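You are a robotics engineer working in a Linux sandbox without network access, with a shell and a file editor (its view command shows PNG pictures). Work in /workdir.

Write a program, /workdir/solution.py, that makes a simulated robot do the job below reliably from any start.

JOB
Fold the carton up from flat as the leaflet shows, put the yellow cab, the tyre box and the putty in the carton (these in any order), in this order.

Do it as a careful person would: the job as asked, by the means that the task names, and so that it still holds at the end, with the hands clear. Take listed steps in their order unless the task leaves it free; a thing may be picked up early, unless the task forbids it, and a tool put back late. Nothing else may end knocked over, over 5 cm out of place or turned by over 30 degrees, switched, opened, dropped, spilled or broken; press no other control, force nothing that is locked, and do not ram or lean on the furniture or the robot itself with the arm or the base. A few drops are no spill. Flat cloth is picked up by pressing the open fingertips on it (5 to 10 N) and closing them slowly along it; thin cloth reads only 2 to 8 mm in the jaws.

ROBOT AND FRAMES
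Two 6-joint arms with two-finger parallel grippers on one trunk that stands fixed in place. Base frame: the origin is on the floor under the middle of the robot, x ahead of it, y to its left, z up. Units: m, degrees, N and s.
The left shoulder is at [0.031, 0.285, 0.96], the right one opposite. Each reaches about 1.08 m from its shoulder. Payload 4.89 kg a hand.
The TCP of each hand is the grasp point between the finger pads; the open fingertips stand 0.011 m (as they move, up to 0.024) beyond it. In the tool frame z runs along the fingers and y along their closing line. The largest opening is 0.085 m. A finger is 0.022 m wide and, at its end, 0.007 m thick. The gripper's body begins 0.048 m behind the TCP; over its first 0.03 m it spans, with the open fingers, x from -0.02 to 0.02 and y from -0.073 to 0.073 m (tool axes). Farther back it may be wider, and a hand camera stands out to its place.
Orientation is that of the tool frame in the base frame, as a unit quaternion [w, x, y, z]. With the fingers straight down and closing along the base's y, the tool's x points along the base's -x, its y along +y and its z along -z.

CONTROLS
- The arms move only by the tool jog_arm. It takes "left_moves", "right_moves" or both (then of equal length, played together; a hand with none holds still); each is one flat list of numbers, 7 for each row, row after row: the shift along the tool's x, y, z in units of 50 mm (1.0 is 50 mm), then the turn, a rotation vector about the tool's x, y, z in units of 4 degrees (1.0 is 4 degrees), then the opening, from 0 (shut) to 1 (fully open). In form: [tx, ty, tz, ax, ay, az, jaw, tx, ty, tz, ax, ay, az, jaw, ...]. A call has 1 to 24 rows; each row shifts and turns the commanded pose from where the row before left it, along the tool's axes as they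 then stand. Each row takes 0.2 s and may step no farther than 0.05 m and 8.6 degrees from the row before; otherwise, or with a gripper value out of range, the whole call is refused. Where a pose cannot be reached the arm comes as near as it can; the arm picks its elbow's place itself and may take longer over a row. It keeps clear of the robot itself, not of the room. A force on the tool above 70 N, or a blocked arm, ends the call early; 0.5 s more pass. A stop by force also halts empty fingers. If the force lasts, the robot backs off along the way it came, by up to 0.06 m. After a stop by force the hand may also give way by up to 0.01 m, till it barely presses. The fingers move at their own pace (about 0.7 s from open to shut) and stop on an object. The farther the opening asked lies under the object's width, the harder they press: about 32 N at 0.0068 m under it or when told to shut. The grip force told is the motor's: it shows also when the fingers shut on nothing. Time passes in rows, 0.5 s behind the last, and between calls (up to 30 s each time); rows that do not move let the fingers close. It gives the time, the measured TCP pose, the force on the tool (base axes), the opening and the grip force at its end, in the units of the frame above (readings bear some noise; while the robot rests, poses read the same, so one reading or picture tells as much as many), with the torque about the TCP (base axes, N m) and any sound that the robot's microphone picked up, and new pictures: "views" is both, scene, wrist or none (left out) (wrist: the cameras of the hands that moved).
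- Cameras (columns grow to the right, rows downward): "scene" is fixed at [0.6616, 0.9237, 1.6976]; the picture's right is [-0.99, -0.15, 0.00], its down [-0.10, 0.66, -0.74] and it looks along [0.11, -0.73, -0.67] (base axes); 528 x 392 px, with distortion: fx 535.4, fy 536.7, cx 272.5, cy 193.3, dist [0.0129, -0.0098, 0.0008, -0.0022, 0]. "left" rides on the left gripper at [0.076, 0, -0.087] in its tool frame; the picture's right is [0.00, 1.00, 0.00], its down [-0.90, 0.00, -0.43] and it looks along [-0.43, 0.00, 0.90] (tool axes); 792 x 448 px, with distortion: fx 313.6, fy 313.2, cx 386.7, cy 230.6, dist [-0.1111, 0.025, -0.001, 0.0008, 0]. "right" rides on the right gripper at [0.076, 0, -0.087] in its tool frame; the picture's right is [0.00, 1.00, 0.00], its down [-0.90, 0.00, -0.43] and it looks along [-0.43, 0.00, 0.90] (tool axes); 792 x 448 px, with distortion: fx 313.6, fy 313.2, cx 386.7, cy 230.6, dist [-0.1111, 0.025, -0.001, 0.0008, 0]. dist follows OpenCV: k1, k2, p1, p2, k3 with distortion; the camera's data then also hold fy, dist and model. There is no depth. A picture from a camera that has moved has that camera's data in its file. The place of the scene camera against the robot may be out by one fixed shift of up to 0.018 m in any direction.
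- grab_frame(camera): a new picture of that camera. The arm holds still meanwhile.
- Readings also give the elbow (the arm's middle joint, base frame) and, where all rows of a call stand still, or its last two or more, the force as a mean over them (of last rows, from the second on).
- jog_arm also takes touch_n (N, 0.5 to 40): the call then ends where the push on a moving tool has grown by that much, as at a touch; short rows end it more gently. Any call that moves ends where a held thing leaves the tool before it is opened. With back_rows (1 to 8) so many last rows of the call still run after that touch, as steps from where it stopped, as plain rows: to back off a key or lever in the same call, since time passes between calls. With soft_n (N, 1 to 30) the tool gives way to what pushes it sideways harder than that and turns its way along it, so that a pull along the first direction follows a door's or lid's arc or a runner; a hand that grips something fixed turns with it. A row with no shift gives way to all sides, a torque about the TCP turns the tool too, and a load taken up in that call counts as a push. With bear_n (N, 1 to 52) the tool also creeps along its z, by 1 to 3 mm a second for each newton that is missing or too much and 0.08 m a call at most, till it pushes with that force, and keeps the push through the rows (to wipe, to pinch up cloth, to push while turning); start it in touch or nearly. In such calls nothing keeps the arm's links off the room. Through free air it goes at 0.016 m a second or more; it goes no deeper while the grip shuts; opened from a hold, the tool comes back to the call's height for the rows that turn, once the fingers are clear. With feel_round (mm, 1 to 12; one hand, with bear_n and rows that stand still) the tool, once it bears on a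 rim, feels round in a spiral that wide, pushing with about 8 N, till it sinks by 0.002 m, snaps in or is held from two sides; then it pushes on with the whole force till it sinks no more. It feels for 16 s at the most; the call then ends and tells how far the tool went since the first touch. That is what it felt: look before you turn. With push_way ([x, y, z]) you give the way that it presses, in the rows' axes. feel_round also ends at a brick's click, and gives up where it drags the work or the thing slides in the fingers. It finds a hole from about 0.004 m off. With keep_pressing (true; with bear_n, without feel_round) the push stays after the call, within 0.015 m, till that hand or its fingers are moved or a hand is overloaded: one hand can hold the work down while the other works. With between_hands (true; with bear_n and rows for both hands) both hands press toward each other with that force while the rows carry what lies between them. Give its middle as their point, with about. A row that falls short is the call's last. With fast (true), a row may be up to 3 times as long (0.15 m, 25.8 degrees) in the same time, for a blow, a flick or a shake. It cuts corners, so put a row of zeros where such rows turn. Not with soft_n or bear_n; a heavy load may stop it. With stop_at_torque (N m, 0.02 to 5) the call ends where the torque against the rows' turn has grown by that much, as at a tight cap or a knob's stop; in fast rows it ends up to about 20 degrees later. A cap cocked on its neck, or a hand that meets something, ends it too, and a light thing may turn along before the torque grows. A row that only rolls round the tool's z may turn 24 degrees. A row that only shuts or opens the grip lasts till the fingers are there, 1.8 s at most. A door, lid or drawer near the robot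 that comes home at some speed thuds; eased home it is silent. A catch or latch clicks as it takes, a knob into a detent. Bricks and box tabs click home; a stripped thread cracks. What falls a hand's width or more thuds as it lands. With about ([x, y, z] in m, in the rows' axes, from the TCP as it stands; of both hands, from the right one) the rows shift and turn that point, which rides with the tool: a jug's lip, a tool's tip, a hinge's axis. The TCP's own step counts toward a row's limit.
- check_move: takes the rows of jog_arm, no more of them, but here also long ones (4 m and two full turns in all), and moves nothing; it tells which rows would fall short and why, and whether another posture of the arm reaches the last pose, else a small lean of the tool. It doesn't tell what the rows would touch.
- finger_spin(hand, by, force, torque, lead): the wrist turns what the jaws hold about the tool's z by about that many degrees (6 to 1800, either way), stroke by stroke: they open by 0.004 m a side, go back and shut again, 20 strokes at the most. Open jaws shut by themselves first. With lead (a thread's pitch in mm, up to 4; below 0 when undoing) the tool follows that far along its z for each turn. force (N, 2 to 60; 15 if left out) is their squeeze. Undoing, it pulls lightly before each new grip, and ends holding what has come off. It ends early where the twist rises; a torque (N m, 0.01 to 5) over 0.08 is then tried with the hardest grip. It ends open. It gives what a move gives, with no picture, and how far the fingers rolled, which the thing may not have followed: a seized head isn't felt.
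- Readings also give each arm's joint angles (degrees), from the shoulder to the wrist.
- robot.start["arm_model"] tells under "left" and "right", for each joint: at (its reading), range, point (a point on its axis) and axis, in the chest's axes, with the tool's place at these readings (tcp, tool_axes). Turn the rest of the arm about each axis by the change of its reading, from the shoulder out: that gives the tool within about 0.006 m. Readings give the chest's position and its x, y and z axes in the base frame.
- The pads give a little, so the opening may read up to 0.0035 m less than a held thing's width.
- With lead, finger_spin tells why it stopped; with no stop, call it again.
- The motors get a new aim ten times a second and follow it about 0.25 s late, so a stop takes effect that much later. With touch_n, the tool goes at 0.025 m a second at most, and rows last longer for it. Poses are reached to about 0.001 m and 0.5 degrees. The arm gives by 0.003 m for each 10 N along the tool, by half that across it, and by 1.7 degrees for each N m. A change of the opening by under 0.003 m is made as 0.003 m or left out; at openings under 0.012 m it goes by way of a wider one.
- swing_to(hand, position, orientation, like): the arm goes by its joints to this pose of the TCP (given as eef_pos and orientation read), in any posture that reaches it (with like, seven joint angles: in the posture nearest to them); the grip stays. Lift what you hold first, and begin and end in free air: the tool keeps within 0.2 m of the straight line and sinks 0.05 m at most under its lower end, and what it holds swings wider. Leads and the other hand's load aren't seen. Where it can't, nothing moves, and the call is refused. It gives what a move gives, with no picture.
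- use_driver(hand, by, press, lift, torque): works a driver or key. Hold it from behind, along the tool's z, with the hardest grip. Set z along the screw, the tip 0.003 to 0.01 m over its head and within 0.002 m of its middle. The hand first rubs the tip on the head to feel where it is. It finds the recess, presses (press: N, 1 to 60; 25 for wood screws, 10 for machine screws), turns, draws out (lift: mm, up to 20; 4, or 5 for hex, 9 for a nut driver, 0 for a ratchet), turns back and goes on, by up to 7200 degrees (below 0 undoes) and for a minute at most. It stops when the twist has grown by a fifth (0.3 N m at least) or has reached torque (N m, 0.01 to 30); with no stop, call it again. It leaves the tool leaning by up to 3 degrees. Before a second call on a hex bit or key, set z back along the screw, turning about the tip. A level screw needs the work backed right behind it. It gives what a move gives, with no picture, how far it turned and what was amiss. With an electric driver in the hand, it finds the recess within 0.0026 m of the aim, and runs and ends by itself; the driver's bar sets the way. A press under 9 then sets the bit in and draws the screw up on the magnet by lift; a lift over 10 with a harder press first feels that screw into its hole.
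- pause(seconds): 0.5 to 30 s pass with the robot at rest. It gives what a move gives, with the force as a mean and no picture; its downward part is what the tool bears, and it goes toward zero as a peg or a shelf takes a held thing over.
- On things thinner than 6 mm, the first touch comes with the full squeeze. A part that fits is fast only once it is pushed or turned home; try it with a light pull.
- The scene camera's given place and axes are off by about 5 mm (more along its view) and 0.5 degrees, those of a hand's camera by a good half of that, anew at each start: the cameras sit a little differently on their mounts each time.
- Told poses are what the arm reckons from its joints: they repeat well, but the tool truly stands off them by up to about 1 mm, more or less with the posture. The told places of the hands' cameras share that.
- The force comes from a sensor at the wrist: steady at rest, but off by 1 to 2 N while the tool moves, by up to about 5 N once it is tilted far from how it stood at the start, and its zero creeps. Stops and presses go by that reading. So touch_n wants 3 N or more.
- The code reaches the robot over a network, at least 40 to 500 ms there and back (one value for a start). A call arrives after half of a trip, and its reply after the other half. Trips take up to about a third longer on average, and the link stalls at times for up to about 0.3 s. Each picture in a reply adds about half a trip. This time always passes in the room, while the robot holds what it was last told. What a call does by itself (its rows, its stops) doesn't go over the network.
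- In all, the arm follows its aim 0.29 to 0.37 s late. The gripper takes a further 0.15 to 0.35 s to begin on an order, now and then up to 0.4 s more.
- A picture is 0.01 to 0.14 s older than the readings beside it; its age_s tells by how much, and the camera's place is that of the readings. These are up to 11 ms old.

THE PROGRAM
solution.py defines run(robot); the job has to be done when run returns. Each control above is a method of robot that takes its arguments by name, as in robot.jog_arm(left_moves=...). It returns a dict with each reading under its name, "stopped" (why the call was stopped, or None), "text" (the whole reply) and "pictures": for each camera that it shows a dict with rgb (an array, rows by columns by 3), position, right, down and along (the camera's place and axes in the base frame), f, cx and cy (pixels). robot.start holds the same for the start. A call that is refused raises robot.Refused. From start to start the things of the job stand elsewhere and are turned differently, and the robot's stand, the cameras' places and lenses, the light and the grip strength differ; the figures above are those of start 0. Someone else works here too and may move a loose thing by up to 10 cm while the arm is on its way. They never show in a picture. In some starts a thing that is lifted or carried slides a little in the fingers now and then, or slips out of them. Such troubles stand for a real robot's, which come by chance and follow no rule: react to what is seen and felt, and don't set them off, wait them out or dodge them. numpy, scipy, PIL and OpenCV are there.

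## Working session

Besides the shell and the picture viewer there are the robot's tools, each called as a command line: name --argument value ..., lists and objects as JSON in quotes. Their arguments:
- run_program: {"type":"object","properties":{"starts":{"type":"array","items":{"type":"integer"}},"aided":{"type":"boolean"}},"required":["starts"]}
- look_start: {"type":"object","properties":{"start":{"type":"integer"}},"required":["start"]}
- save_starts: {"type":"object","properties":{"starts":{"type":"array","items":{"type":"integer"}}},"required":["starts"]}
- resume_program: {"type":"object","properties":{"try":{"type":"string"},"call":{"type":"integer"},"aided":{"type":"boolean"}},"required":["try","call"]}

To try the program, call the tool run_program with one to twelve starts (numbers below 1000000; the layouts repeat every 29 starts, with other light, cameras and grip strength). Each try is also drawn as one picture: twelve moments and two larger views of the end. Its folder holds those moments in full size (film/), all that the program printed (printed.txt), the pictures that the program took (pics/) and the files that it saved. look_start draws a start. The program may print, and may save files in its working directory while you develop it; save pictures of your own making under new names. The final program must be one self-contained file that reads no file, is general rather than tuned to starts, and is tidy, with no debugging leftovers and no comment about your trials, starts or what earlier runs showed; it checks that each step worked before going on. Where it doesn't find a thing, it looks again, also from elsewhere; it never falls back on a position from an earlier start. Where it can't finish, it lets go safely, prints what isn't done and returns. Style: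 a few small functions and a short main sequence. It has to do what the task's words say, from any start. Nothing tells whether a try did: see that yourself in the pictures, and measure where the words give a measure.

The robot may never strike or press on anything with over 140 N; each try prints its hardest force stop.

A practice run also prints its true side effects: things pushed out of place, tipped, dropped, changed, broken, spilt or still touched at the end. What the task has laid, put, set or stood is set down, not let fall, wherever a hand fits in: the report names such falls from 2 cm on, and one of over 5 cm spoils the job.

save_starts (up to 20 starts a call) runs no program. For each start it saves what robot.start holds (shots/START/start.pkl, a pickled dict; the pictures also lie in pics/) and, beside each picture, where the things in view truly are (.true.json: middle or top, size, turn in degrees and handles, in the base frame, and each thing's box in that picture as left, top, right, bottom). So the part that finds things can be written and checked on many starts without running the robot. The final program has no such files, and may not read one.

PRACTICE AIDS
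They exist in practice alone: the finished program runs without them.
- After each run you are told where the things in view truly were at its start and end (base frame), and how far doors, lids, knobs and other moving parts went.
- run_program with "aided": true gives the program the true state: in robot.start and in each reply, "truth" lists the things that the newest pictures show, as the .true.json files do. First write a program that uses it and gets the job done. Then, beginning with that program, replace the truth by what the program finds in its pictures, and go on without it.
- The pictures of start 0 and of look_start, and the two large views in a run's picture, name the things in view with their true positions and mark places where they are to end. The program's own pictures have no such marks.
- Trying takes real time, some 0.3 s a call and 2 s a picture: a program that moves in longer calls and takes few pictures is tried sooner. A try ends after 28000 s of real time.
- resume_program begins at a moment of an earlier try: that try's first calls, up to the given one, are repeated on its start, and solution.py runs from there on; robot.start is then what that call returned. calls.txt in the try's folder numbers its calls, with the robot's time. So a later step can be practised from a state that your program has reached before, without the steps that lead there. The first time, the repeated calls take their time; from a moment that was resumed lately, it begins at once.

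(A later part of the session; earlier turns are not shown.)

```bash
cd /workdir/work; ls; ls src; cat mk.sh; wc -l src/*.py; cat src/a_base.py src/b_see.py
```

```text
crop.py
data.py
dev.py
e1.py
e2.py
fold.py
geo.py
kin.py
l.png
last.sh
lay.py
lay_a.png
lay_b.png
lib.py
mk.sh
pics.sh
rect.png
s1.png
s2.png
sheet.py
src
t1.py
t2.py
t3.py
t4.py
t5.py
t6.py
t7.py
top.py
v.png
a_base.py
b_see.py
c_things.py
d_rig.py
e_fold.py
f_pack.py
g_survey.py
#!/bin/bash
cd /workdir/work; cat src/*.py "$@" > /workdir/solution.py
   73 src/a_base.py
  175 src/b_see.py
  103 src/c_things.py
  164 src/d_rig.py
  294 src/e_fold.py
  234 src/f_pack.py
   38 src/g_survey.py
 1081 total
"""Fold the flat carton into a tray and pack the cab, the tyre box and the putty into it.

Lengths are in mm and angles in degrees. z is the height over the table top.
The carton's own frame has its origin under the middle of its floor, X across it
(away from the robot) and Y along it (to the left).
"""
from collections import namedtuple
from itertools import product

import cv2
import numpy as np
from numpy.linalg import inv, norm
from scipy.ndimage import gaussian_filter1d
from scipy.optimize import least_squares
from scipy.spatial.transform import Rotation

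TABLE_TOP = np.array([0.0, 0.0, 740.0])
SIDE = {"left": 1, "right": -1}
OTHER = {"left": "right", "right": "left"}
OPEN = 85.0


class Stuck(Exception):
    """A step that did not work."""


# ---------------------------------------------------------------- geometry

def cos_sin(angle):
    return np.cos(np.radians(angle)), np.sin(np.radians(angle))


def turn(axis, angle):
    return Rotation.from_euler(axis, angle, degrees=True).as_matrix()


def pose(position, axes=np.eye(3)):
    matrix = np.eye(4)
    matrix[:3, :3], matrix[:3, 3] = axes, position
    return matrix


def place(x, y, yaw=0.0):
    """A frame that lies on the table."""
    return pose([x, y, 0.0], turn("z", yaw))


def yaw_of(frame):
    return np.degrees(np.arctan2(frame[1, 0], frame[0, 0]))


def wrapped(angle):
    return (angle + 180) % 360 - 180


def between(start, end, count):
    """Frames on the table that lead evenly from one to another."""
    spin = wrapped(yaw_of(end) - yaw_of(start))
    return [place(*(start + part * (end - start))[:2, 3], yaw_of(start) + part * spin) for part in np.linspace(0, 1, count)]


def apply(frame, points):
    return np.asarray(points, float) @ frame[:3, :3].T + frame[:3, 3]


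def nudge(six):
    """A small shift and turn, given as three lengths and a rotation vector."""
    return pose(six[:3], Rotation.from_rotvec(six[3:], degrees=True).as_matrix())


def grid(xs, ys, z=0.0):
    return np.stack(np.broadcast_arrays(xs[:, None], ys[None, :], z), axis=-1)


# ---------------------------------------------------------------- seeing

Mark = namedtuple("Mark", "middle normal half kind")


def marks(kind, x, y, normal, half, ends=(1, -1), z=3.0):
    """A short dark line or a light-to-dark edge of the carton, mirrored to both sides."""
    return [Mark(np.array([f * x, s * y, z]), np.array([f * normal[0], s * normal[1], 0.0]), half, kind)
            for f in (1, -1) for s in ends]


def end_marks(*ends):
    """What shows of these ends while they lie flat: the slots and the outer panel."""
    return (marks("line", 35, 101.5, (0, 1), 11, ends) + marks("edge", 21.3, 101.5, (1, 0), 1, ends)
            + marks("edge", 48.7, 101.5, (-1, 0), 1, ends) + marks("edge", 62.2, 208, (1, 0.05), 24, ends)
            + marks("edge", 10, 238.3, (0, 1), 8, ends))


BLANK = (end_marks(1, -1) + marks("line", 66.5, 45, (1, 0), 40) + marks("edge", 129, 50, (1, 0), 45)
         + marks("line", 68.8, 135, (1, 0), 24) + marks("line", 98, 104.5, (0, 1), 24)
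         + marks("edge", 90, 166.5, (0, 1), 17))
TRAY = (marks("line", 66.7, 75, (1, 0), 18, z=65) + marks("line", 66.7, 35, (1, 0), 18, z=65)
        + marks("edge", 30, 109.7, (0, 1), 24, z=65.5) + marks("edge", 30, 99.8, (0, -1), 24, z=65.5))


class View:
    """A picture from a wrist camera, with the hand blanked out."""

    def __init__(self, picture, trim=np.zeros(6)):
        axes = np.column_stack([picture[axis] for axis in ("right", "down", "along")])
        self.told = pose(1000 * np.array(picture["position"]) - TABLE_TOP, axes)
        self.camera = self.told @ nudge(trim)
        self.lens = np.array([[picture["f"], 0, picture["cx"]], [0, picture["fy"], picture["cy"]], [0, 0, 1]])
        self.dist = np.array(picture["dist"], float)
        self.rgb = np.asarray(picture["rgb"], np.float32) + 4
        grey = self.rgb.mean(axis=2)
        dark = cv2.blur(self.rgb.max(axis=2), (5, 5)) < 0.42 * np.percentile(grey, 70)
        dark[:int(picture["cy"])] = False
        _, label = cv2.connectedComponents(dark.astype(np.uint8))
        hand = dark & np.isin(label, label[-1])
        self.hand = cv2.dilate(hand.astype(np.uint8), np.ones((13, 13))) > 0
        self.light = np.where(self.hand, np.nan, np.log(grey)).astype(np.float32)
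        self.colour = np.where(self.hand[..., None], np.nan, np.log(self.rgb)).astype(np.float32)

    def sample(self, image, points):
        """The image's values at a 2-D array of points; NaN where they are out of sight."""
        x, y, depth = np.moveaxis(apply(inv(self.camera), points), -1, 0)
        x, y = x / np.maximum(depth, 1), y / np.maximum(depth, 1)
        k1, k2, p1, p2, k3 = self.dist
        r2 = x * x + y * y
        gain = np.where((r2 < 4) & (depth > 1), 1 + r2 * (k1 + r2 * (k2 + r2 * k3)), 1e3)
        u = self.lens[0, 0] * (x * gain + 2 * p1 * x * y + p2 * (r2 + 2 * x * x)) + self.lens[0, 2]
        v = self.lens[1, 1] * (y * gain + p1 * (r2 + 2 * y * y) + 2 * p2 * x * y) + self.lens[1, 2]
        return cv2.remap(image, u.astype(np.float32), v.astype(np.float32), cv2.INTER_LINEAR,
                         borderValue=(np.nan,) * 3)

    def rays(self, pixels):
        """Where pixels lie on the plane one unit ahead of the camera."""
        return cv2.undistortPoints(np.asarray(pixels, float).reshape(-1, 1, 2), self.lens, self.dist)[:, 0]

    def meet(self, rays, z):
        """Where these rays meet the level z."""
        ways = np.column_stack([rays, np.ones(len(rays))]) @ self.camera[:3, :3].T
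        return self.camera[:3, 3] + ways * ((z - self.camera[2, 3]) / np.minimum(ways[:, 2:], -1e-3))


def search(view, pattern, near, radius, turns):
    """The place within a radius, and within these turns, at which the pattern fits the picture best."""
    cell, size = 2.0, 260
    ticks = np.arange(-radius - size, radius + size + 1, cell)
    top = view.sample(view.light, apply(near, grid(ticks, ticks, pattern[0].middle[2])))
    seen = np.isfinite(top).astype(np.float32)
    top = np.nan_to_num(top)
    around = cv2.GaussianBlur(top, (0, 0), 3) / (cv2.GaussianBlur(seen, (0, 0), 3) + 1e-6)
    relief = np.clip(top - around, -0.08, 0.04) * seen
    dots = np.array([[*(m.middle + along * np.cross(m.normal, [0, 0, 1]) + across * m.normal), weight]
                     for m in pattern for along in np.arange(-m.half, m.half + 1, cell)
                     for across, weight in {"line": ((0, -2), (-5, 1), (5, 1)), "edge": ((-2.5, 1), (2.5, -1))}[m.kind]])
    best = (-np.inf, near)
    for yaw in turns:
        cells = np.round((apply(place(0, 0, yaw), dots[:, :3]) + size) / cell).astype(int)
        stencil = np.zeros((int(2 * size / cell) + 1,) * 2, np.float32)
        np.add.at(stencil, (cells[:, 0], cells[:, 1]), dots[:, 3])
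        _, score, _, (col, row) = cv2.minMaxLoc(cv2.matchTemplate(relief, stencil, cv2.TM_CCORR))
        if score > best[0]:
            best = (score, near @ place(cell * row - radius, cell * col - radius, yaw))
    return best[1]


def sight_marks(view, pattern, frame, span):
    """The marks that show within span of where they are due, each with its ray in the camera's axes."""
    across = np.arange(-span - 5, span + 5.1, 0.25)
    found = []
    for mark in pattern:
        along = np.arange(-mark.half, mark.half + 0.1)[:, None, None] * np.cross(mark.normal, [0, 0, 1])
        strip = view.sample(view.light, apply(frame, mark.middle + along + across[:, None] * mark.normal))
        whole = np.isfinite(strip).all(axis=1)
        if whole.mean() < 0.6:
            continue
        profile = strip[whole].mean(axis=0)
        if mark.kind == "line":
            reply = gaussian_filter1d(profile, 6) - gaussian_filter1d(profile, 16)
        else:
            reply = 10 * gaussian_filter1d(profile, 4, order=1)
        reply = reply[20:-20]
        best = np.argmin(reply)
        if reply[best] < -0.012 and 0 < best < len(reply) - 1:
            point = mark.middle + across[20 + best] * mark.normal
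            found.append((mark, apply(inv(view.camera) @ frame, point)))
    return found


def misfit(found, camera, frame):
    """How far each sighted mark lies from its place in the frame."""
    eye = inv(frame) @ camera
    rays = np.array([ray for _, ray in found]) @ eye[:3, :3].T
    middles, normals = np.array([m.middle for m, _ in found]), np.array([m.normal for m, _ in found])
    points = eye[:3, 3] + rays * ((middles[:, 2] - eye[2, 3]) / rays[:, 2])[:, None]
    return np.sum((points - middles) * normals, axis=1)


def fit_frame(views, pattern, frame, spans=(6, 3), calibrate=False):
    """The pattern's exact place, the share of its marks that agree with that, and the camera's own error."""
    trim, leeway = np.zeros(6), np.array([3, 3, 3, 0.3, 0.3, 0.3])
    for span in spans:
        sighted = [(view, sight_marks(view, pattern, frame, span)) for view in views]
        sighted = [(view, found) for view, found in sighted if found]
        if not sighted:
            return frame, 0.0, trim

        def errors(x):
            moved = frame @ place(*x[:3])
            gaps = [misfit(found, view.told @ nudge(x[3:]) if calibrate else view.camera, moved)
                    for view, found in sighted]
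            return np.concatenate(gaps + [0.01 * x[:3], 0.5 * x[3:] / leeway])

        fit = least_squares(errors, np.r_[0, 0, 0, trim], loss="soft_l1", f_scale=0.5)
        frame, trim = frame @ place(*fit.x[:3]), fit.x[3:]
        for view in views if calibrate else ():
            view.camera = view.told @ nudge(trim)
    return frame, np.sum(np.abs(fit.fun[:-9]) < 1.5) / (len(views) * len(pattern)), trim



def wall_axes(outward, angle):
    """The directions up a long wall and in from it."""
    c, s = cos_sin(angle)
    return np.array([outward * c, 0, s]), np.array([-outward * s, 0, c])


def cut_edge_angle(view, carton, edge_at, angles):
    """The angle at which a flap's cut edge shows as a dark brown line, or 0 if it shows at none."""
    red, _, blue = np.moveaxis(view.sample(view.colour, apply(carton, [edge_at(angle) for angle in angles])), -1, 0)
    shade = np.ma.median(np.ma.masked_invalid(2 * blue - red), axis=1).filled(np.nan)
    shade = gaussian_filter1d(shade, 1.5)
    dip = np.nan_to_num(np.minimum(shade[:-20], shade[20:]) - shade[10:-10])
    return angles[10 + np.argmax(dip)] if dip.max() > 0.16 else 0


def wall_angle(view, carton, outward):
    def top(angle):
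        return [[66.5 * outward, y, 1.5] + 63.5 * wall_axes(outward, angle)[0] for y in range(-90, 91, 2)]

    return cut_edge_angle(view, carton, top, np.arange(40, 111))


def ear_angle(view, carton, outward, side):
    up, inward = wall_axes(outward, wall_angle(view, carton, outward))

    def top(angle):
        c, s = cos_sin(angle)
        return [[66.5 * outward, 105 * side, 1.5] + 60 * up + r * (s * inward + [0, side * c, 0]) for r in range(14, 37)]

    return cut_edge_angle(view, carton, top, np.arange(-30, 131, 1.5))
```

```bash
cd /workdir/work; cat src/c_things.py src/d_rig.py
```

```text
def find_edge(views, blank):
    """A frame on the table's near edge, with X pointing onto the table."""
    across, along = np.arange(-420, -60, 2.0), np.arange(-600, 401, 8.0)

    def steps(yaw):
        points = apply(place(*blank[:2, 3], yaw), grid(across, along))
        bare = np.any(np.abs(apply(inv(blank), points)[..., :2]) > [138, 246], axis=-1)
        light = np.hstack([np.where(bare, view.sample(view.light, points), np.nan) for view in views])
        return np.nansum(np.clip(light[3:] - light[:-3], -0.2, 0.2), axis=1)

    yaw = max(np.arange(-70, 70.1, 1), key=lambda a: steps(a).max())
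    strength = steps(yaw)
    edge = place(*blank[:2, 3], yaw) @ place(across[np.flatnonzero(strength > 0.6 * strength.max())[-1]], 0)
    pattern = [Mark(np.array([0, y, 0]), np.array([-1, 0, 0]), 15, "edge") for y in range(-560, 400, 40)]
    above = [view for view in views if apply(inv(edge), view.camera[:3, 3])[0] > 0]
    edge, share, _ = fit_frame(above, pattern, edge, spans=(8, 3))
    if share * len(above) < 0.3:
        raise Stuck("the table's edge is not in sight")
    return edge


def find_right_edge(views, edge, known):
    """The Y of the table's right edge, looked for beyond a Y that is known to lie on the table."""
    along = np.arange(known, known - 500, -2.0)
    colours = np.vstack([view.sample(view.colour, apply(edge, grid(np.arange(15, 300, 3.0), along))) for view in views])
    steps = np.ma.median(np.ma.masked_invalid(colours[:, 4:] - colours[:, :-4]), axis=0).filled(1)
    return along[np.argmax(np.append(norm(steps, axis=1), 1) > 0.1)]


def box(length, width, height):
    return np.array(list(product((-1, 1), repeat=3))) * [length / 2, width / 2, height / 2]


def can(diameter, height):
    return np.array([[*np.multiply(cos_sin(a), diameter / 2), z]
                     for a in range(0, 360, 15) for z in (-height / 2, height / 2)])


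# A kind's whole shape, the coloured part of its top, and how strongly a colour is its own (1: surely).
Kind = namedtuple("Kind", "shape top tint")
GOODS = {
    "tyre box": Kind(box(70, 46, 36), box(70, 32, 0) + [0, 7, 18], lambda r, g, b: (b - r) / 0.45),
    "yellow cab": Kind(box(73, 56, 54), box(69, 52, 0) + [0, 0, 27], lambda r, g, b: (np.minimum(r, g) - b) / 0.9),
    "putty": Kind(can(44, 38), can(43, 0) + [0, 0, 19], lambda r, g, b: (g - np.maximum(r, b)) / 0.35),
}
Thing = namedtuple("Thing", "frame size round doubt", defaults=(False, 0.0))


def outline(view, name, edge):
    """The rays round the patch of this thing's colour on the table, and whether all of it is in sight."""
    colours = np.log(cv2.GaussianBlur(view.rgb, (0, 0), 1) + 4)
    colours -= np.median(colours[view.light > np.nanmedian(view.light)], axis=0)
    tint = np.where(view.hand, 0, GOODS[name].tint(*np.moveaxis(colours, -1, 0)))
    pixels = np.argwhere(cv2.erode((tint > 1).astype(np.uint8), np.ones((3, 3))))[:, ::-1]
    if len(pixels) >= 40:
        spots = view.meet(view.rays(pixels), 25)
        pixels = pixels[(apply(inv(edge), spots)[:, 0] > -20) & (norm(spots[:, :2], axis=1) < 1300)]
    if len(pixels) < 40:
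        return None, False
    spots = view.meet(view.rays(pixels), 25)
    pixels = pixels[norm(spots - spots[np.argsort(spots[:, 1])[len(spots) // 2]], axis=1) < 100]
    tinged = cv2.erode((tint > 0.4).astype(np.uint8), np.ones((3, 3)))
    _, label = cv2.connectedComponents(cv2.dilate(tinged, np.ones((11, 11))))
    patch = np.isin(label, label[pixels[:, 1], pixels[:, 0]]) & (tinged > 0)
    hidden = cv2.dilate(np.pad(view.hand[1:-1, 1:-1], 1, constant_values=True).astype(np.uint8), np.ones((7, 7)))
    return view.rays(cv2.convexHull(np.argwhere(patch)[:, ::-1].astype(np.int32))), not hidden[patch].any()


def find_thing(view, name, edge):
    """The place and resting side at which the thing's shape fits its patch of colour best, or None."""
    rays, whole = outline(view, name, edge)
    if rays is None:
        return None
    ways = np.array(cos_sin(np.arange(0, 360, 7.5)))
    extent, middle = (rays @ ways).max(axis=0), view.meet(rays, 25).mean(axis=0)
    to_camera = inv(view.camera)
    distance = apply(to_camera, middle)[2]

    def overhang(points, x):
        seen = apply(to_camera @ place(*x), points)
        return distance * ((seen[:, :2] / seen[:, 2:] @ ways).max(axis=0) - extent)

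    best = None
    for tipped, rest in enumerate((np.eye(3), turn("x", 90), turn("y", 90))):
        shape = GOODS[name].shape @ rest.T
        if np.ptp(shape[:, 1]) > np.ptp(shape[:, 0]) + 1:
            shape = shape @ turn("z", 90).T
        size = np.ptp(shape, axis=0)
        top = 0.93 * shape[shape[:, 2] > 0] if tipped else GOODS[name].top
        shape, top = shape + [0, 0, size[2] / 2], top + [0, 0, size[2] / 2]

        def errors(x):
            outer = overhang(shape, x)
            return np.minimum(outer, 0) + np.maximum(overhang(top, x), 0) + 0.1 * np.maximum(outer, 0)

        for yaw in range(0, 360, 45):
            fit = least_squares(errors, [*middle[:2], yaw], xtol=1e-5, ftol=1e-3)
            doubt = np.sqrt(np.mean(fit.fun ** 2)) + 1.2 * bool(tipped)
            if best is None or doubt < best.doubt:
                best = Thing(place(*fit.x), size, len(shape) > 8 and not tipped, doubt)
    return best._replace(doubt=best.doubt + distance / 300 + (0 if whole else 5))


# ---------------------------------------------------------------- moving

Goal = namedtuple("Goal", "tcp opening")


def hand_axes(pitch=0.0, lean=0.0, roll=0.0):
    """Fingers down, with the wrist leaning toward +X by pitch and toward +Y by lean."""
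    return turn("x", -lean) @ turn("y", pitch) @ turn("z", roll) @ np.diag([-1.0, 1.0, -1.0])


def tip_length(opening):
    """How far the fingertips stand beyond the TCP."""
    return np.sqrt(57.15 ** 2 - (opening / 2 - 4.9) ** 2) - 32 - 0.9 * (1 - opening / OPEN)


def tips_at(frame, point, axes=hand_axes(), opening=0.0):
    """The goal that puts the middle of the fingertips at a point of a frame."""
    return Goal(frame @ pose(point, axes) @ pose([0, 0, -tip_length(opening)]), opening)


def shifted(goal, shift):
    return Goal(pose(shift) @ goal.tcp, goal.opening)


def backed(goal, distance):
    return Goal(goal.tcp @ pose([0, 0, -distance]), goal.opening)


def lifted(goal, height):
    return shifted(goal, [0, 0, max(0, height - apply(goal.tcp, [0, 0, tip_length(goal.opening)])[2])])


def spare_reach(hand, goal):
    """How much farther the arm could stretch at this goal."""
    fingers = goal.tcp[:3, 2]
    wrist = goal.tcp[:3, 3] - 242 * fingers - [60, 420 * SIDE[hand], 220]
    pan = np.arctan2(wrist[1], wrist[0]) + SIDE[hand] * np.arcsin(127 / max(127, norm(wrist[:2])))
    across = np.array([-np.sin(pan), np.cos(pan), 0])
    link = np.cross(fingers, across)
    arm = wrist - 100 * link / norm(link)
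    return 817 - norm(arm - across * (arm @ across))


def bearing(hand, point):
    """The direction from this hand's shoulder to a point."""
    return np.degrees(np.arctan2(point[1] - 420 * SIDE[hand], point[0] - 60))


def handy(hand, point, yaw, opening=OPEN, lean=0.0):
    """Fingertips at a point, with the wrist leaning toward the shoulder no more than the reach asks."""
    heading = bearing(hand, point)
    for tilt in range(0, 60, 5):
        axes = turn("y", -tilt) @ turn("z", yaw - heading) @ hand_axes(0, lean)
        goal = tips_at(place(*point[:2], heading), [0, 0, point[2]], axes, opening)
        if spare_reach(hand, lifted(goal, 90)) > 15:
            break
    return goal


def rows_between(start, goal, step):
    spin = Rotation.from_matrix(start.tcp[:3, :3].T @ goal.tcp[:3, :3]).as_rotvec()
    shift = goal.tcp[:3, 3] - start.tcp[:3, 3]
    count = int(np.ceil(max(1, norm(shift) / step, np.degrees(norm(spin)) / 8)))
    return [Goal(pose(start.tcp[:3, 3] + shift * part,
                      start.tcp[:3, :3] @ Rotation.from_rotvec(spin * part).as_matrix()), goal.opening)
            for part in np.arange(1, count + 1) / count]


class Rig:
    """The two arms, moved by goals in the table's frame."""

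    def __init__(self, robot):
        self.robot, self.reading = robot, robot.start
        self.aim = {hand: Goal(self.tcp(hand), OPEN) for hand in SIDE}
        self.trim = {hand: np.zeros(6) for hand in SIDE}
        self.carrying, self.clicks = False, 0

    def tcp(self, hand):
        w, x, y, z = self.reading[hand + "_orientation"]
        position = 1000 * np.array(self.reading[hand + "_eef_pos"]) - TABLE_TOP
        return pose(position, Rotation.from_quat([x, y, z, w]).as_matrix())

    def opening(self, hand):
        return 1000 * self.reading[hand + "_grip_width"]

    def tips(self, hand):
        return apply(self.tcp(hand), [0, 0, tip_length(self.opening(hand))])

    def force(self, hand):
        return np.array(self.reading[hand + "_ft_force"])

    def sync(self, *hands):
        for hand in hands:
            self.aim[hand] = Goal(self.tcp(hand), self.aim[hand].opening)

    def look(self, hand):
        return View(self.robot.grab_frame(camera=hand)["pictures"][hand], self.trim[hand])

    def path(self, hand, goals, step):
        rows = [self.aim[hand]]
        for goal in goals:
            rows += rows_between(rows[-1], goal, step)
        return rows[1:]

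    def jog(self, paths, **options):
        """One call of the arms; returns why it was stopped, if it was."""
        for hand, rows in paths.items():
            numbers = []
            for row in rows:
                change = inv(self.aim[hand].tcp) @ row.tcp
                spin = Rotation.from_matrix(change[:3, :3]).as_rotvec(degrees=True)
                numbers += [*change[:3, 3] / 50, *spin / 4, row.opening / OPEN]
                self.aim[hand] = row
            options[hand + "_moves"] = [round(float(number), 5) for number in numbers]
        self.reading = self.robot.jog_arm(views="none", **options)
        self.clicks += sum(line.count("click") for line in self.reading["text"].splitlines() if line.startswith("heard"))
        if self.reading["stopped"] or "bear_n" in options:
            self.sync(*paths)
        return self.reading["stopped"]

    def play(self, goals, step=40, **options):
        """Move each hand through its goals, at least a row for each; returns why it stopped early, if it did."""
        paths = {hand: self.path(hand, goals[hand], step) for hand in goals}
        count = max(map(len, paths.values()))
        paths = {hand: rows + rows[-1:] * (count - len(rows)) for hand, rows in paths.items()}
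        done = 0
        while done < count:
            stopped = self.jog({hand: rows[done:done + 24] for hand, rows in paths.items()}, **options)
            if stopped and "left the tool" in stopped and not self.carrying:
                row = done + int(stopped.split("row ")[1].split()[0])
                return self.play({hand: rows[min(row, count - 1):] for hand, rows in paths.items()}, step, **options)
            if stopped:
                return stopped
            done += 24
        return None

    def move(self, hand, goals, step=40, **options):
        stopped = self.play({hand: goals}, step, **options)
        if stopped:
            raise Stuck(stopped)

    def rise(self, hand, height):
        self.move(hand, [lifted(self.aim[hand], height)])

    def travel(self, goals, over=0.0):
        """Take each hand through free air to its goal, with the fingertips at this height at least on the way."""
        routes = {}
        for hand, goal in goals.items():
            first, last = lifted(self.aim[hand], over), lifted(goal, over)
            routes[hand] = [first, last, goal]
            if np.trace(first.tcp[:3, :3].T @ last.tcp[:3, :3]) < -0.7:
                middle = (first.tcp[:3, 3] + last.tcp[:3, 3]) / 2
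                routes[hand].insert(1, Goal(pose(middle, hand_axes(roll=bearing(hand, middle))), goal.opening))
        for _ in range(3):
            stopped = self.play(routes)
            self.sync(*goals)
            if stopped:
                raise Stuck(stopped)
            routes = {hand: [goal] for hand, goal in goals.items() if norm((self.tcp(hand) - goal.tcp)[:3, 3]) > 2}
            if not routes:
                return
        raise Stuck("a hand does not get to its place")
```

```bash
cd /workdir/work; cat src/e_fold.py
```

```text
# ---------------------------------------------------------------- folding

FINGERS = np.array([[a * x, b * y, z] for x, y, z in ((9, 7, 0), (11, 13, -10), (11, 13, -24))
                    for a in (-1, 1) for b in (-1, 1)])


def fold_place(edge):
    """Where both arms can work on the carton while its near side overhangs the table's edge."""
    for y in range(500, -500, -5):
        spot = edge @ place(42, y)
        if spot[1, 3] <= 215 and spare_reach("right", tips_at(spot, [45, -70, 95], hand_axes(6, -10))) > 25:
            return spot
    raise Stuck("no part of the table's edge is in reach")


def press(rig, goals, force, **options):
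    """Set the fingertips down at their goals and bear on what lies there."""
    rig.travel({hand: shifted(goal, [0, 0, 9]) for hand, goal in goals.items()}, over=90)
    if len(goals) == 1:
        options["push_way"] = [float(-z) for goal in goals.values() for z in goal.tcp[2, :3]]
    rig.play({hand: [rig.aim[hand]] * 8 for hand in goals}, bear_n=force, **options)
    for hand, goal in goals.items():
        if rig.force(hand)[2] < force / 2 or abs(rig.tcp(hand)[2, 3] - goal.tcp[2, 3]) > 9:
            raise Stuck("the fingers do not bear on the carton")


def let_go(rig, *hands):
    rig.sync(*hands)
    rig.play({hand: [shifted(rig.aim[hand], [0, 0, 20])] for hand in hands}, step=5)
    rig.play({hand: [lifted(rig.aim[hand], 100)] for hand in hands})


def aside(hand, carton):
    return tips_at(carton, [0, 260 * SIDE[hand], 170], hand_axes(0, 20 * SIDE[hand]))


def look_over(rig, hand, carton, flat_ends):
    """Find the carton anew from above, with the other hand aside; returns its place and the view."""
    side, pattern = SIDE[hand], end_marks(*flat_ends) or TRAY
    for height in (150, 230, 190):
        rig.travel({hand: tips_at(carton, [0, 50 * side, height], hand_axes(0, height / 15 * side), OPEN),
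                    OTHER[hand]: aside(OTHER[hand], carton)}, over=130)
        view = rig.look(hand)
        found, share, _ = fit_frame([view], pattern, carton, (8, 3))
        if share < 0.55:
            found, share, _ = fit_frame([view], pattern, search(view, pattern, carton, 130, np.arange(-40, 41, 2)))
        if share >= 0.55:
            return found, view
    raise Stuck("the carton is not to be found")


def on_floor(hand, carton, opening):
    return tips_at(carton, [0, 35 * SIDE[hand], 3], hand_axes(0, 20 * SIDE[hand], -90 * SIDE[hand]), opening)


def slide(rig, carton, target, flat_ends):
    """Press on the carton, on both ends while they lie flat, and draw it over the table to the target."""
    goals = {"right": on_floor("right", carton, 60)}
    if len(flat_ends) == 2:
        goals = {hand: handy(hand, apply(carton, [0, 145 * side, 3]), yaw_of(carton), 0, 10 * side) for hand, side in SIDE.items()}
    else:
        rig.travel({"left": aside("left", carton)}, over=130)
    press(rig, goals, 9)
    frames = between(carton, target, 3 + int(norm((target - carton)[:2, 3]) / 12 + abs(yaw_of(inv(carton) @ target)) / 5))
    spots = {hand: apply(inv(carton), rig.tips(hand)) for hand in goals}
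    rig.play({hand: [shifted(rig.aim[hand], apply(frame, spots[hand]) - rig.tips(hand)) for frame in frames]
              for hand in goals}, bear_n=9)
    let_go(rig, *goals)


def bring(rig, hand, carton, target, flat_ends, least=-4, most=11):
    """See to it that both ends of the carton stand this far beyond the target; returns its place and a view."""
    for _ in range(6):
        carton, view = look_over(rig, hand, carton, flat_ends)
        x, y, _ = apply(inv(target) @ carton, [[0, 215, 0], [0, -215, 0]]).T
        if least < x.min() and x.max() < most and abs(y.mean()) < 12:
            return carton, view
        slide(rig, carton, target, flat_ends)
        carton = target
    raise Stuck("the carton does not slide to its place")


def behind_flap(hinge, outward, length, angle, tilt, depth):
    """The X and z of fingertips that bear on a long flap's outer face, this deep past its free edge."""
    (c, s), (ct, st) = cos_sin(angle), cos_sin(tilt)
    along, off = np.array([outward * c, s]), np.array([outward * s, -c])
    to_wrist, face = np.array([outward * st, ct]), np.array([-outward * ct, st])
    if angle < 90 - tilt:
        return [hinge, 1.5] + length * along + 1.5 * off - 11 * face - depth * to_wrist
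    return [hinge, 1.5] + (length - depth + 5) * along + 6.5 * off - 6 * face - 5 * to_wrist


def against(carton, point, normal, axes):
    """The goal at which the shut fingers just touch a face of the carton."""
    return tips_at(carton, point + normal * np.max(FINGERS @ axes.T @ -normal), axes)


def reach_under(rig, carton, goal):
    """Bring the left fingers down beside the table, and in along their own line under the near wall."""
    rig.travel({"left": backed(goal, 32)}, over=60)
    rig.move("left", [goal], step=10)


def crease_far_wall(rig, carton):
    """Hold the far wall down and swing the rest up against it, so that the wall stays lifted."""
    def lifting(angle):
        x, z = behind_flap(66.5, -1, 196.5, angle, 45, 20)
        return tips_at(carton, [x, 40, z], hand_axes(-45, 10))

    press(rig, {"right": tips_at(carton, [90, -40, 3], hand_axes(0, -25, 90))}, 25, keep_pressing=True)
    swing = [lifting(angle) for angle in np.linspace(-2, 60, 16)]
    reach_under(rig, carton, swing[0])
    rig.move("left", swing + swing[-1:] * 12 + swing[-2::-2])
    let_go(rig, "right")
    rig.move("left", [backed(swing[0], 32)], step=10)


def fold_wall(rig, carton, outward, angle_now):
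    """Fold a long wall well past upright, so that it still stands when it has sprung back."""
    def pushing(angle):
        tilt = np.interp(angle, [40, 125], [45, 8]) if outward < 0 else 8
        x, z = behind_flap(66.5 * outward, outward, 63.5, angle, tilt, np.interp(angle, [30, 70], [20, 14]))
        return tips_at(carton, [x, 50, z], hand_axes(outward * tilt, 15))

    press(rig, {"right": tips_at(carton, [-8 * outward, -45, 3], hand_axes(0, -25))}, 30, keep_pressing=True)
    swing = [pushing(angle) for angle in np.linspace(max(angle_now - 8, 24 if outward > 0 else -8), 134, 23)]
    if outward < 0:
        reach_under(rig, carton, swing[0])
    else:
        rig.travel({"left": shifted(swing[0], 15 * carton[:3, 0])}, over=95)
    rig.move("left", swing + swing[-1:] * 23)
    note(rig, "wall held", "left")
    rig.move("left", [pushing(angle) for angle in np.linspace(134, 62, 8)])
    rig.rise("left", 95)
    let_go(rig, "right")


def fold_ear(rig, hand, carton, outward, wall):
    """Fold an ear of a standing wall inward, well past square."""
    side, (up, inward) = SIDE[hand], wall_axes(outward, wall)

    def pushing(angle):
        c, s = cos_sin(angle)
        normal = [0, side * s, 0] - c * inward
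        point = [66.5 * outward, 105 * side, 1.5] + 36 * up + 40 * ([0, side * c, 0] + s * inward) + 1.5 * normal
        return against(carton, point, normal, hand_axes(6 * outward, 10 * side))

    rig.travel({hand: pushing(-14)}, over=95)
    rig.move(hand, [pushing(angle) for angle in np.linspace(-8, 148, 20)] + [pushing(148)] * 23)
    note(rig, "ear held", hand)
    rig.move(hand, [pushing(angle) for angle in np.linspace(148, 72, 8)])
    rig.rise(hand, 95)


def end_face(side, angle, bend, reach):
    """A point this far out on the outer face of an end's inner wall, and that face's normal."""
    outer, ridge, inner, normal = (np.array([0, *cos_sin(a)]) * [0, side, 1]
                                   for a in (angle, angle + bend / 2, angle + bend, angle + bend - 90))
    return [0, 108.2 * side, 1.5] + 63.1 * outer + 6.9 * ridge + reach * inner + 1.5 * normal, normal


def lift_end(rig, hand, carton):
    """Hook an end up from below, where it overhangs the table, so that it stays lifted."""
    side = SIDE[hand]
    axes = hand_axes(-45, 10 * side)

    def hooking(angle):
        point, normal = end_face(side, angle, 0, 38)
        depth = (np.interp(angle, [0, 15], [7, 14]) - 7.8) / axes[0, 2]
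        return tips_at(carton, point + [-62, 0, 0] + normal * (np.abs(cos_sin(angle)) @ [15.5, 10]) + depth * axes[:, 2], axes)

    clear = -30 * carton[:3, 0]
    rig.travel({hand: shifted(hooking(-3), clear)}, over=100)
    rig.move(hand, [hooking(-3)], step=10)
    note(rig, "under", hand)
    rig.move(hand, [hooking(angle) for angle in np.linspace(0, 80, 18)] + [hooking(80)] * 6)
    note(rig, "top", hand)
    rig.move(hand, [hooking(angle) for angle in np.linspace(80, 20, 7)] + [shifted(hooking(20), clear)])
    note(rig, "lifted", hand)


def raise_end(rig, hand, carton):
    """Push an end upright against the ears and bend its inner wall over them."""
    side = SIDE[hand]

    def pushing(angle, bend, reach, lean):
        return against(carton, *end_face(side, angle, bend, reach), hand_axes(0, lean * side))

    start, away = pushing(25, 0, 50, 35), 30 * side * carton[:3, 1]
    rig.move(hand, [shifted(rig.aim[hand], away + [0, 0, 30]), shifted(start, away + [0, 0, 10]), start])
    rig.sync(hand)
    rig.move(hand, [pushing(a, 0, np.interp(a, [30, 70], [50, 42]), np.interp(a, [45, 90], [35, 8]))
                    for a in np.linspace(29, 90, 16)])
    note(rig, "up", hand)
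    rig.move(hand, [pushing(np.interp(b, [0, 20, 60, 90], [90, 94, 88, 86]), b, 42 - 0.07 * b, np.interp(b, [0, 60], [8, 0]))
                    for b in range(5, 91, 5)])
    note(rig, "over", hand)


def draw_walls_in(rig, hand, carton):
    """Close the fingers on the two ears of an end, which sets both long walls upright."""
    side = SIDE[hand]

    def at(z, opening):
        return tips_at(carton, [0, 108 * side, z], hand_axes(roll=-90 * side), opening)

    rig.travel({hand: at(80, OPEN)}, over=95)
    rig.move(hand, [at(66, OPEN)], step=4)
    rig.move(hand, [at(np.interp(w, [53, 85], [57, 66]), w) for w in range(81, 52, -4) for _ in range(2)])
    note(rig, "walls in", hand)


def tuck_end(rig, hand, carton):
    """Wipe the inner wall down with one finger, and squeeze it against the outer wall."""
    def at(inner, z, opening):
        return tips_at(carton, [0, SIDE[hand] * (inner + max(opening, 10) / 2), z], opening=opening)

    rig.move(hand, [at(72, 75, w) for w in (5, 10, 10, 15, 20, 20, 25, 30, 30, 35, 40, 42, 42)])
    note(rig, "open", hand)
    rig.move(hand, [at(72, 35, 42), at(75, 27, 38), at(76, 23, 38), at(78, 19, 34), at(79, 13, 34)], step=4.4)
    note(rig, "low", hand)
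    for opening in (26, 18, 14, 10, 6):
        rig.move(hand, [at(110.5 - max(opening, 10), 13, opening)] * 3)
    note(rig, "squeezed", hand)
    for opening in (13, 16, 19, 40):
        rig.move(hand, [at(105 - opening / 2, 13, opening)] * 3)
    rig.rise(hand, 90)
    note(rig, "tucked", hand)


def lock_end(rig, hand, carton):
    """Press on an end's ridge till its tabs click into the floor's slots."""
    press(rig, {hand: tips_at(carton, [0, 103 * SIDE[hand], 64])}, 20)
    rig.move(hand, [rig.aim[hand]] * 10, bear_n=20)
    note(rig, "ridge", hand)
    let_go(rig, hand)


def fold_walls(rig, carton, target):
    crease_far_wall(rig, carton)
    for _ in range(6):
        carton, view = bring(rig, "right", carton, target, (1, -1))
        angles = {outward: wall_angle(view, carton, outward) for outward in (-1, 1)}
        note(rig, f"walls {angles}", "left")
        low = [outward for outward in angles if angles[outward] < 66]
        if not low:
            return carton
        fold_wall(rig, carton, low[0], angles[low[0]])
    raise Stuck("a long wall does not stay up")


def fold_ears(rig, hand, carton, target):
    holder = OTHER[hand]
    for _ in range(4):
        carton, view = bring(rig, holder, carton, target, (1, -1))
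        loose = [outward for outward in (-1, 1) if ear_angle(view, carton, outward, SIDE[hand]) < 62]
        note(rig, f"ears {[float(ear_angle(view, carton, outward, SIDE[hand])) for outward in (-1, 1)]}", hand)
        if not loose:
            return carton
        press(rig, {holder: on_floor(holder, carton, 0)}, 20, keep_pressing=True)
        for outward in loose:
            fold_ear(rig, hand, carton, outward, wall_angle(view, carton, outward) or 76)
        let_go(rig, holder)
    raise Stuck("an ear does not stay in")


def fold_end(rig, hand, carton, target, flat_ends):
    holder, clicks = OTHER[hand], rig.clicks
    carton, _ = bring(rig, holder, carton, target, flat_ends)
    press(rig, {holder: on_floor(holder, carton, 60)}, 30, keep_pressing=True)
    lift_end(rig, hand, carton)
    raise_end(rig, hand, carton)
    let_go(rig, holder)
    if len(flat_ends) == 2:
        draw_walls_in(rig, holder, carton)
    else:
        rig.travel({holder: aside(holder, carton)})
    tuck_end(rig, hand, carton)
    rig.travel({holder: aside(holder, carton)}, over=100)
    lock_end(rig, hand, carton)
    if rig.clicks < clicks + 2:
        raise Stuck("an end's tabs do not click home")
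    return carton


def fold_carton(rig, carton, target):
    carton, _ = bring(rig, "left", carton, target, (1, -1), -3, 4)
    carton = fold_walls(rig, carton, target)
    for hand in SIDE:
        carton = fold_ears(rig, hand, carton, target)
    carton = fold_end(rig, "right", carton, target, (1, -1))
    return fold_end(rig, "left", carton, target, (1,))
```

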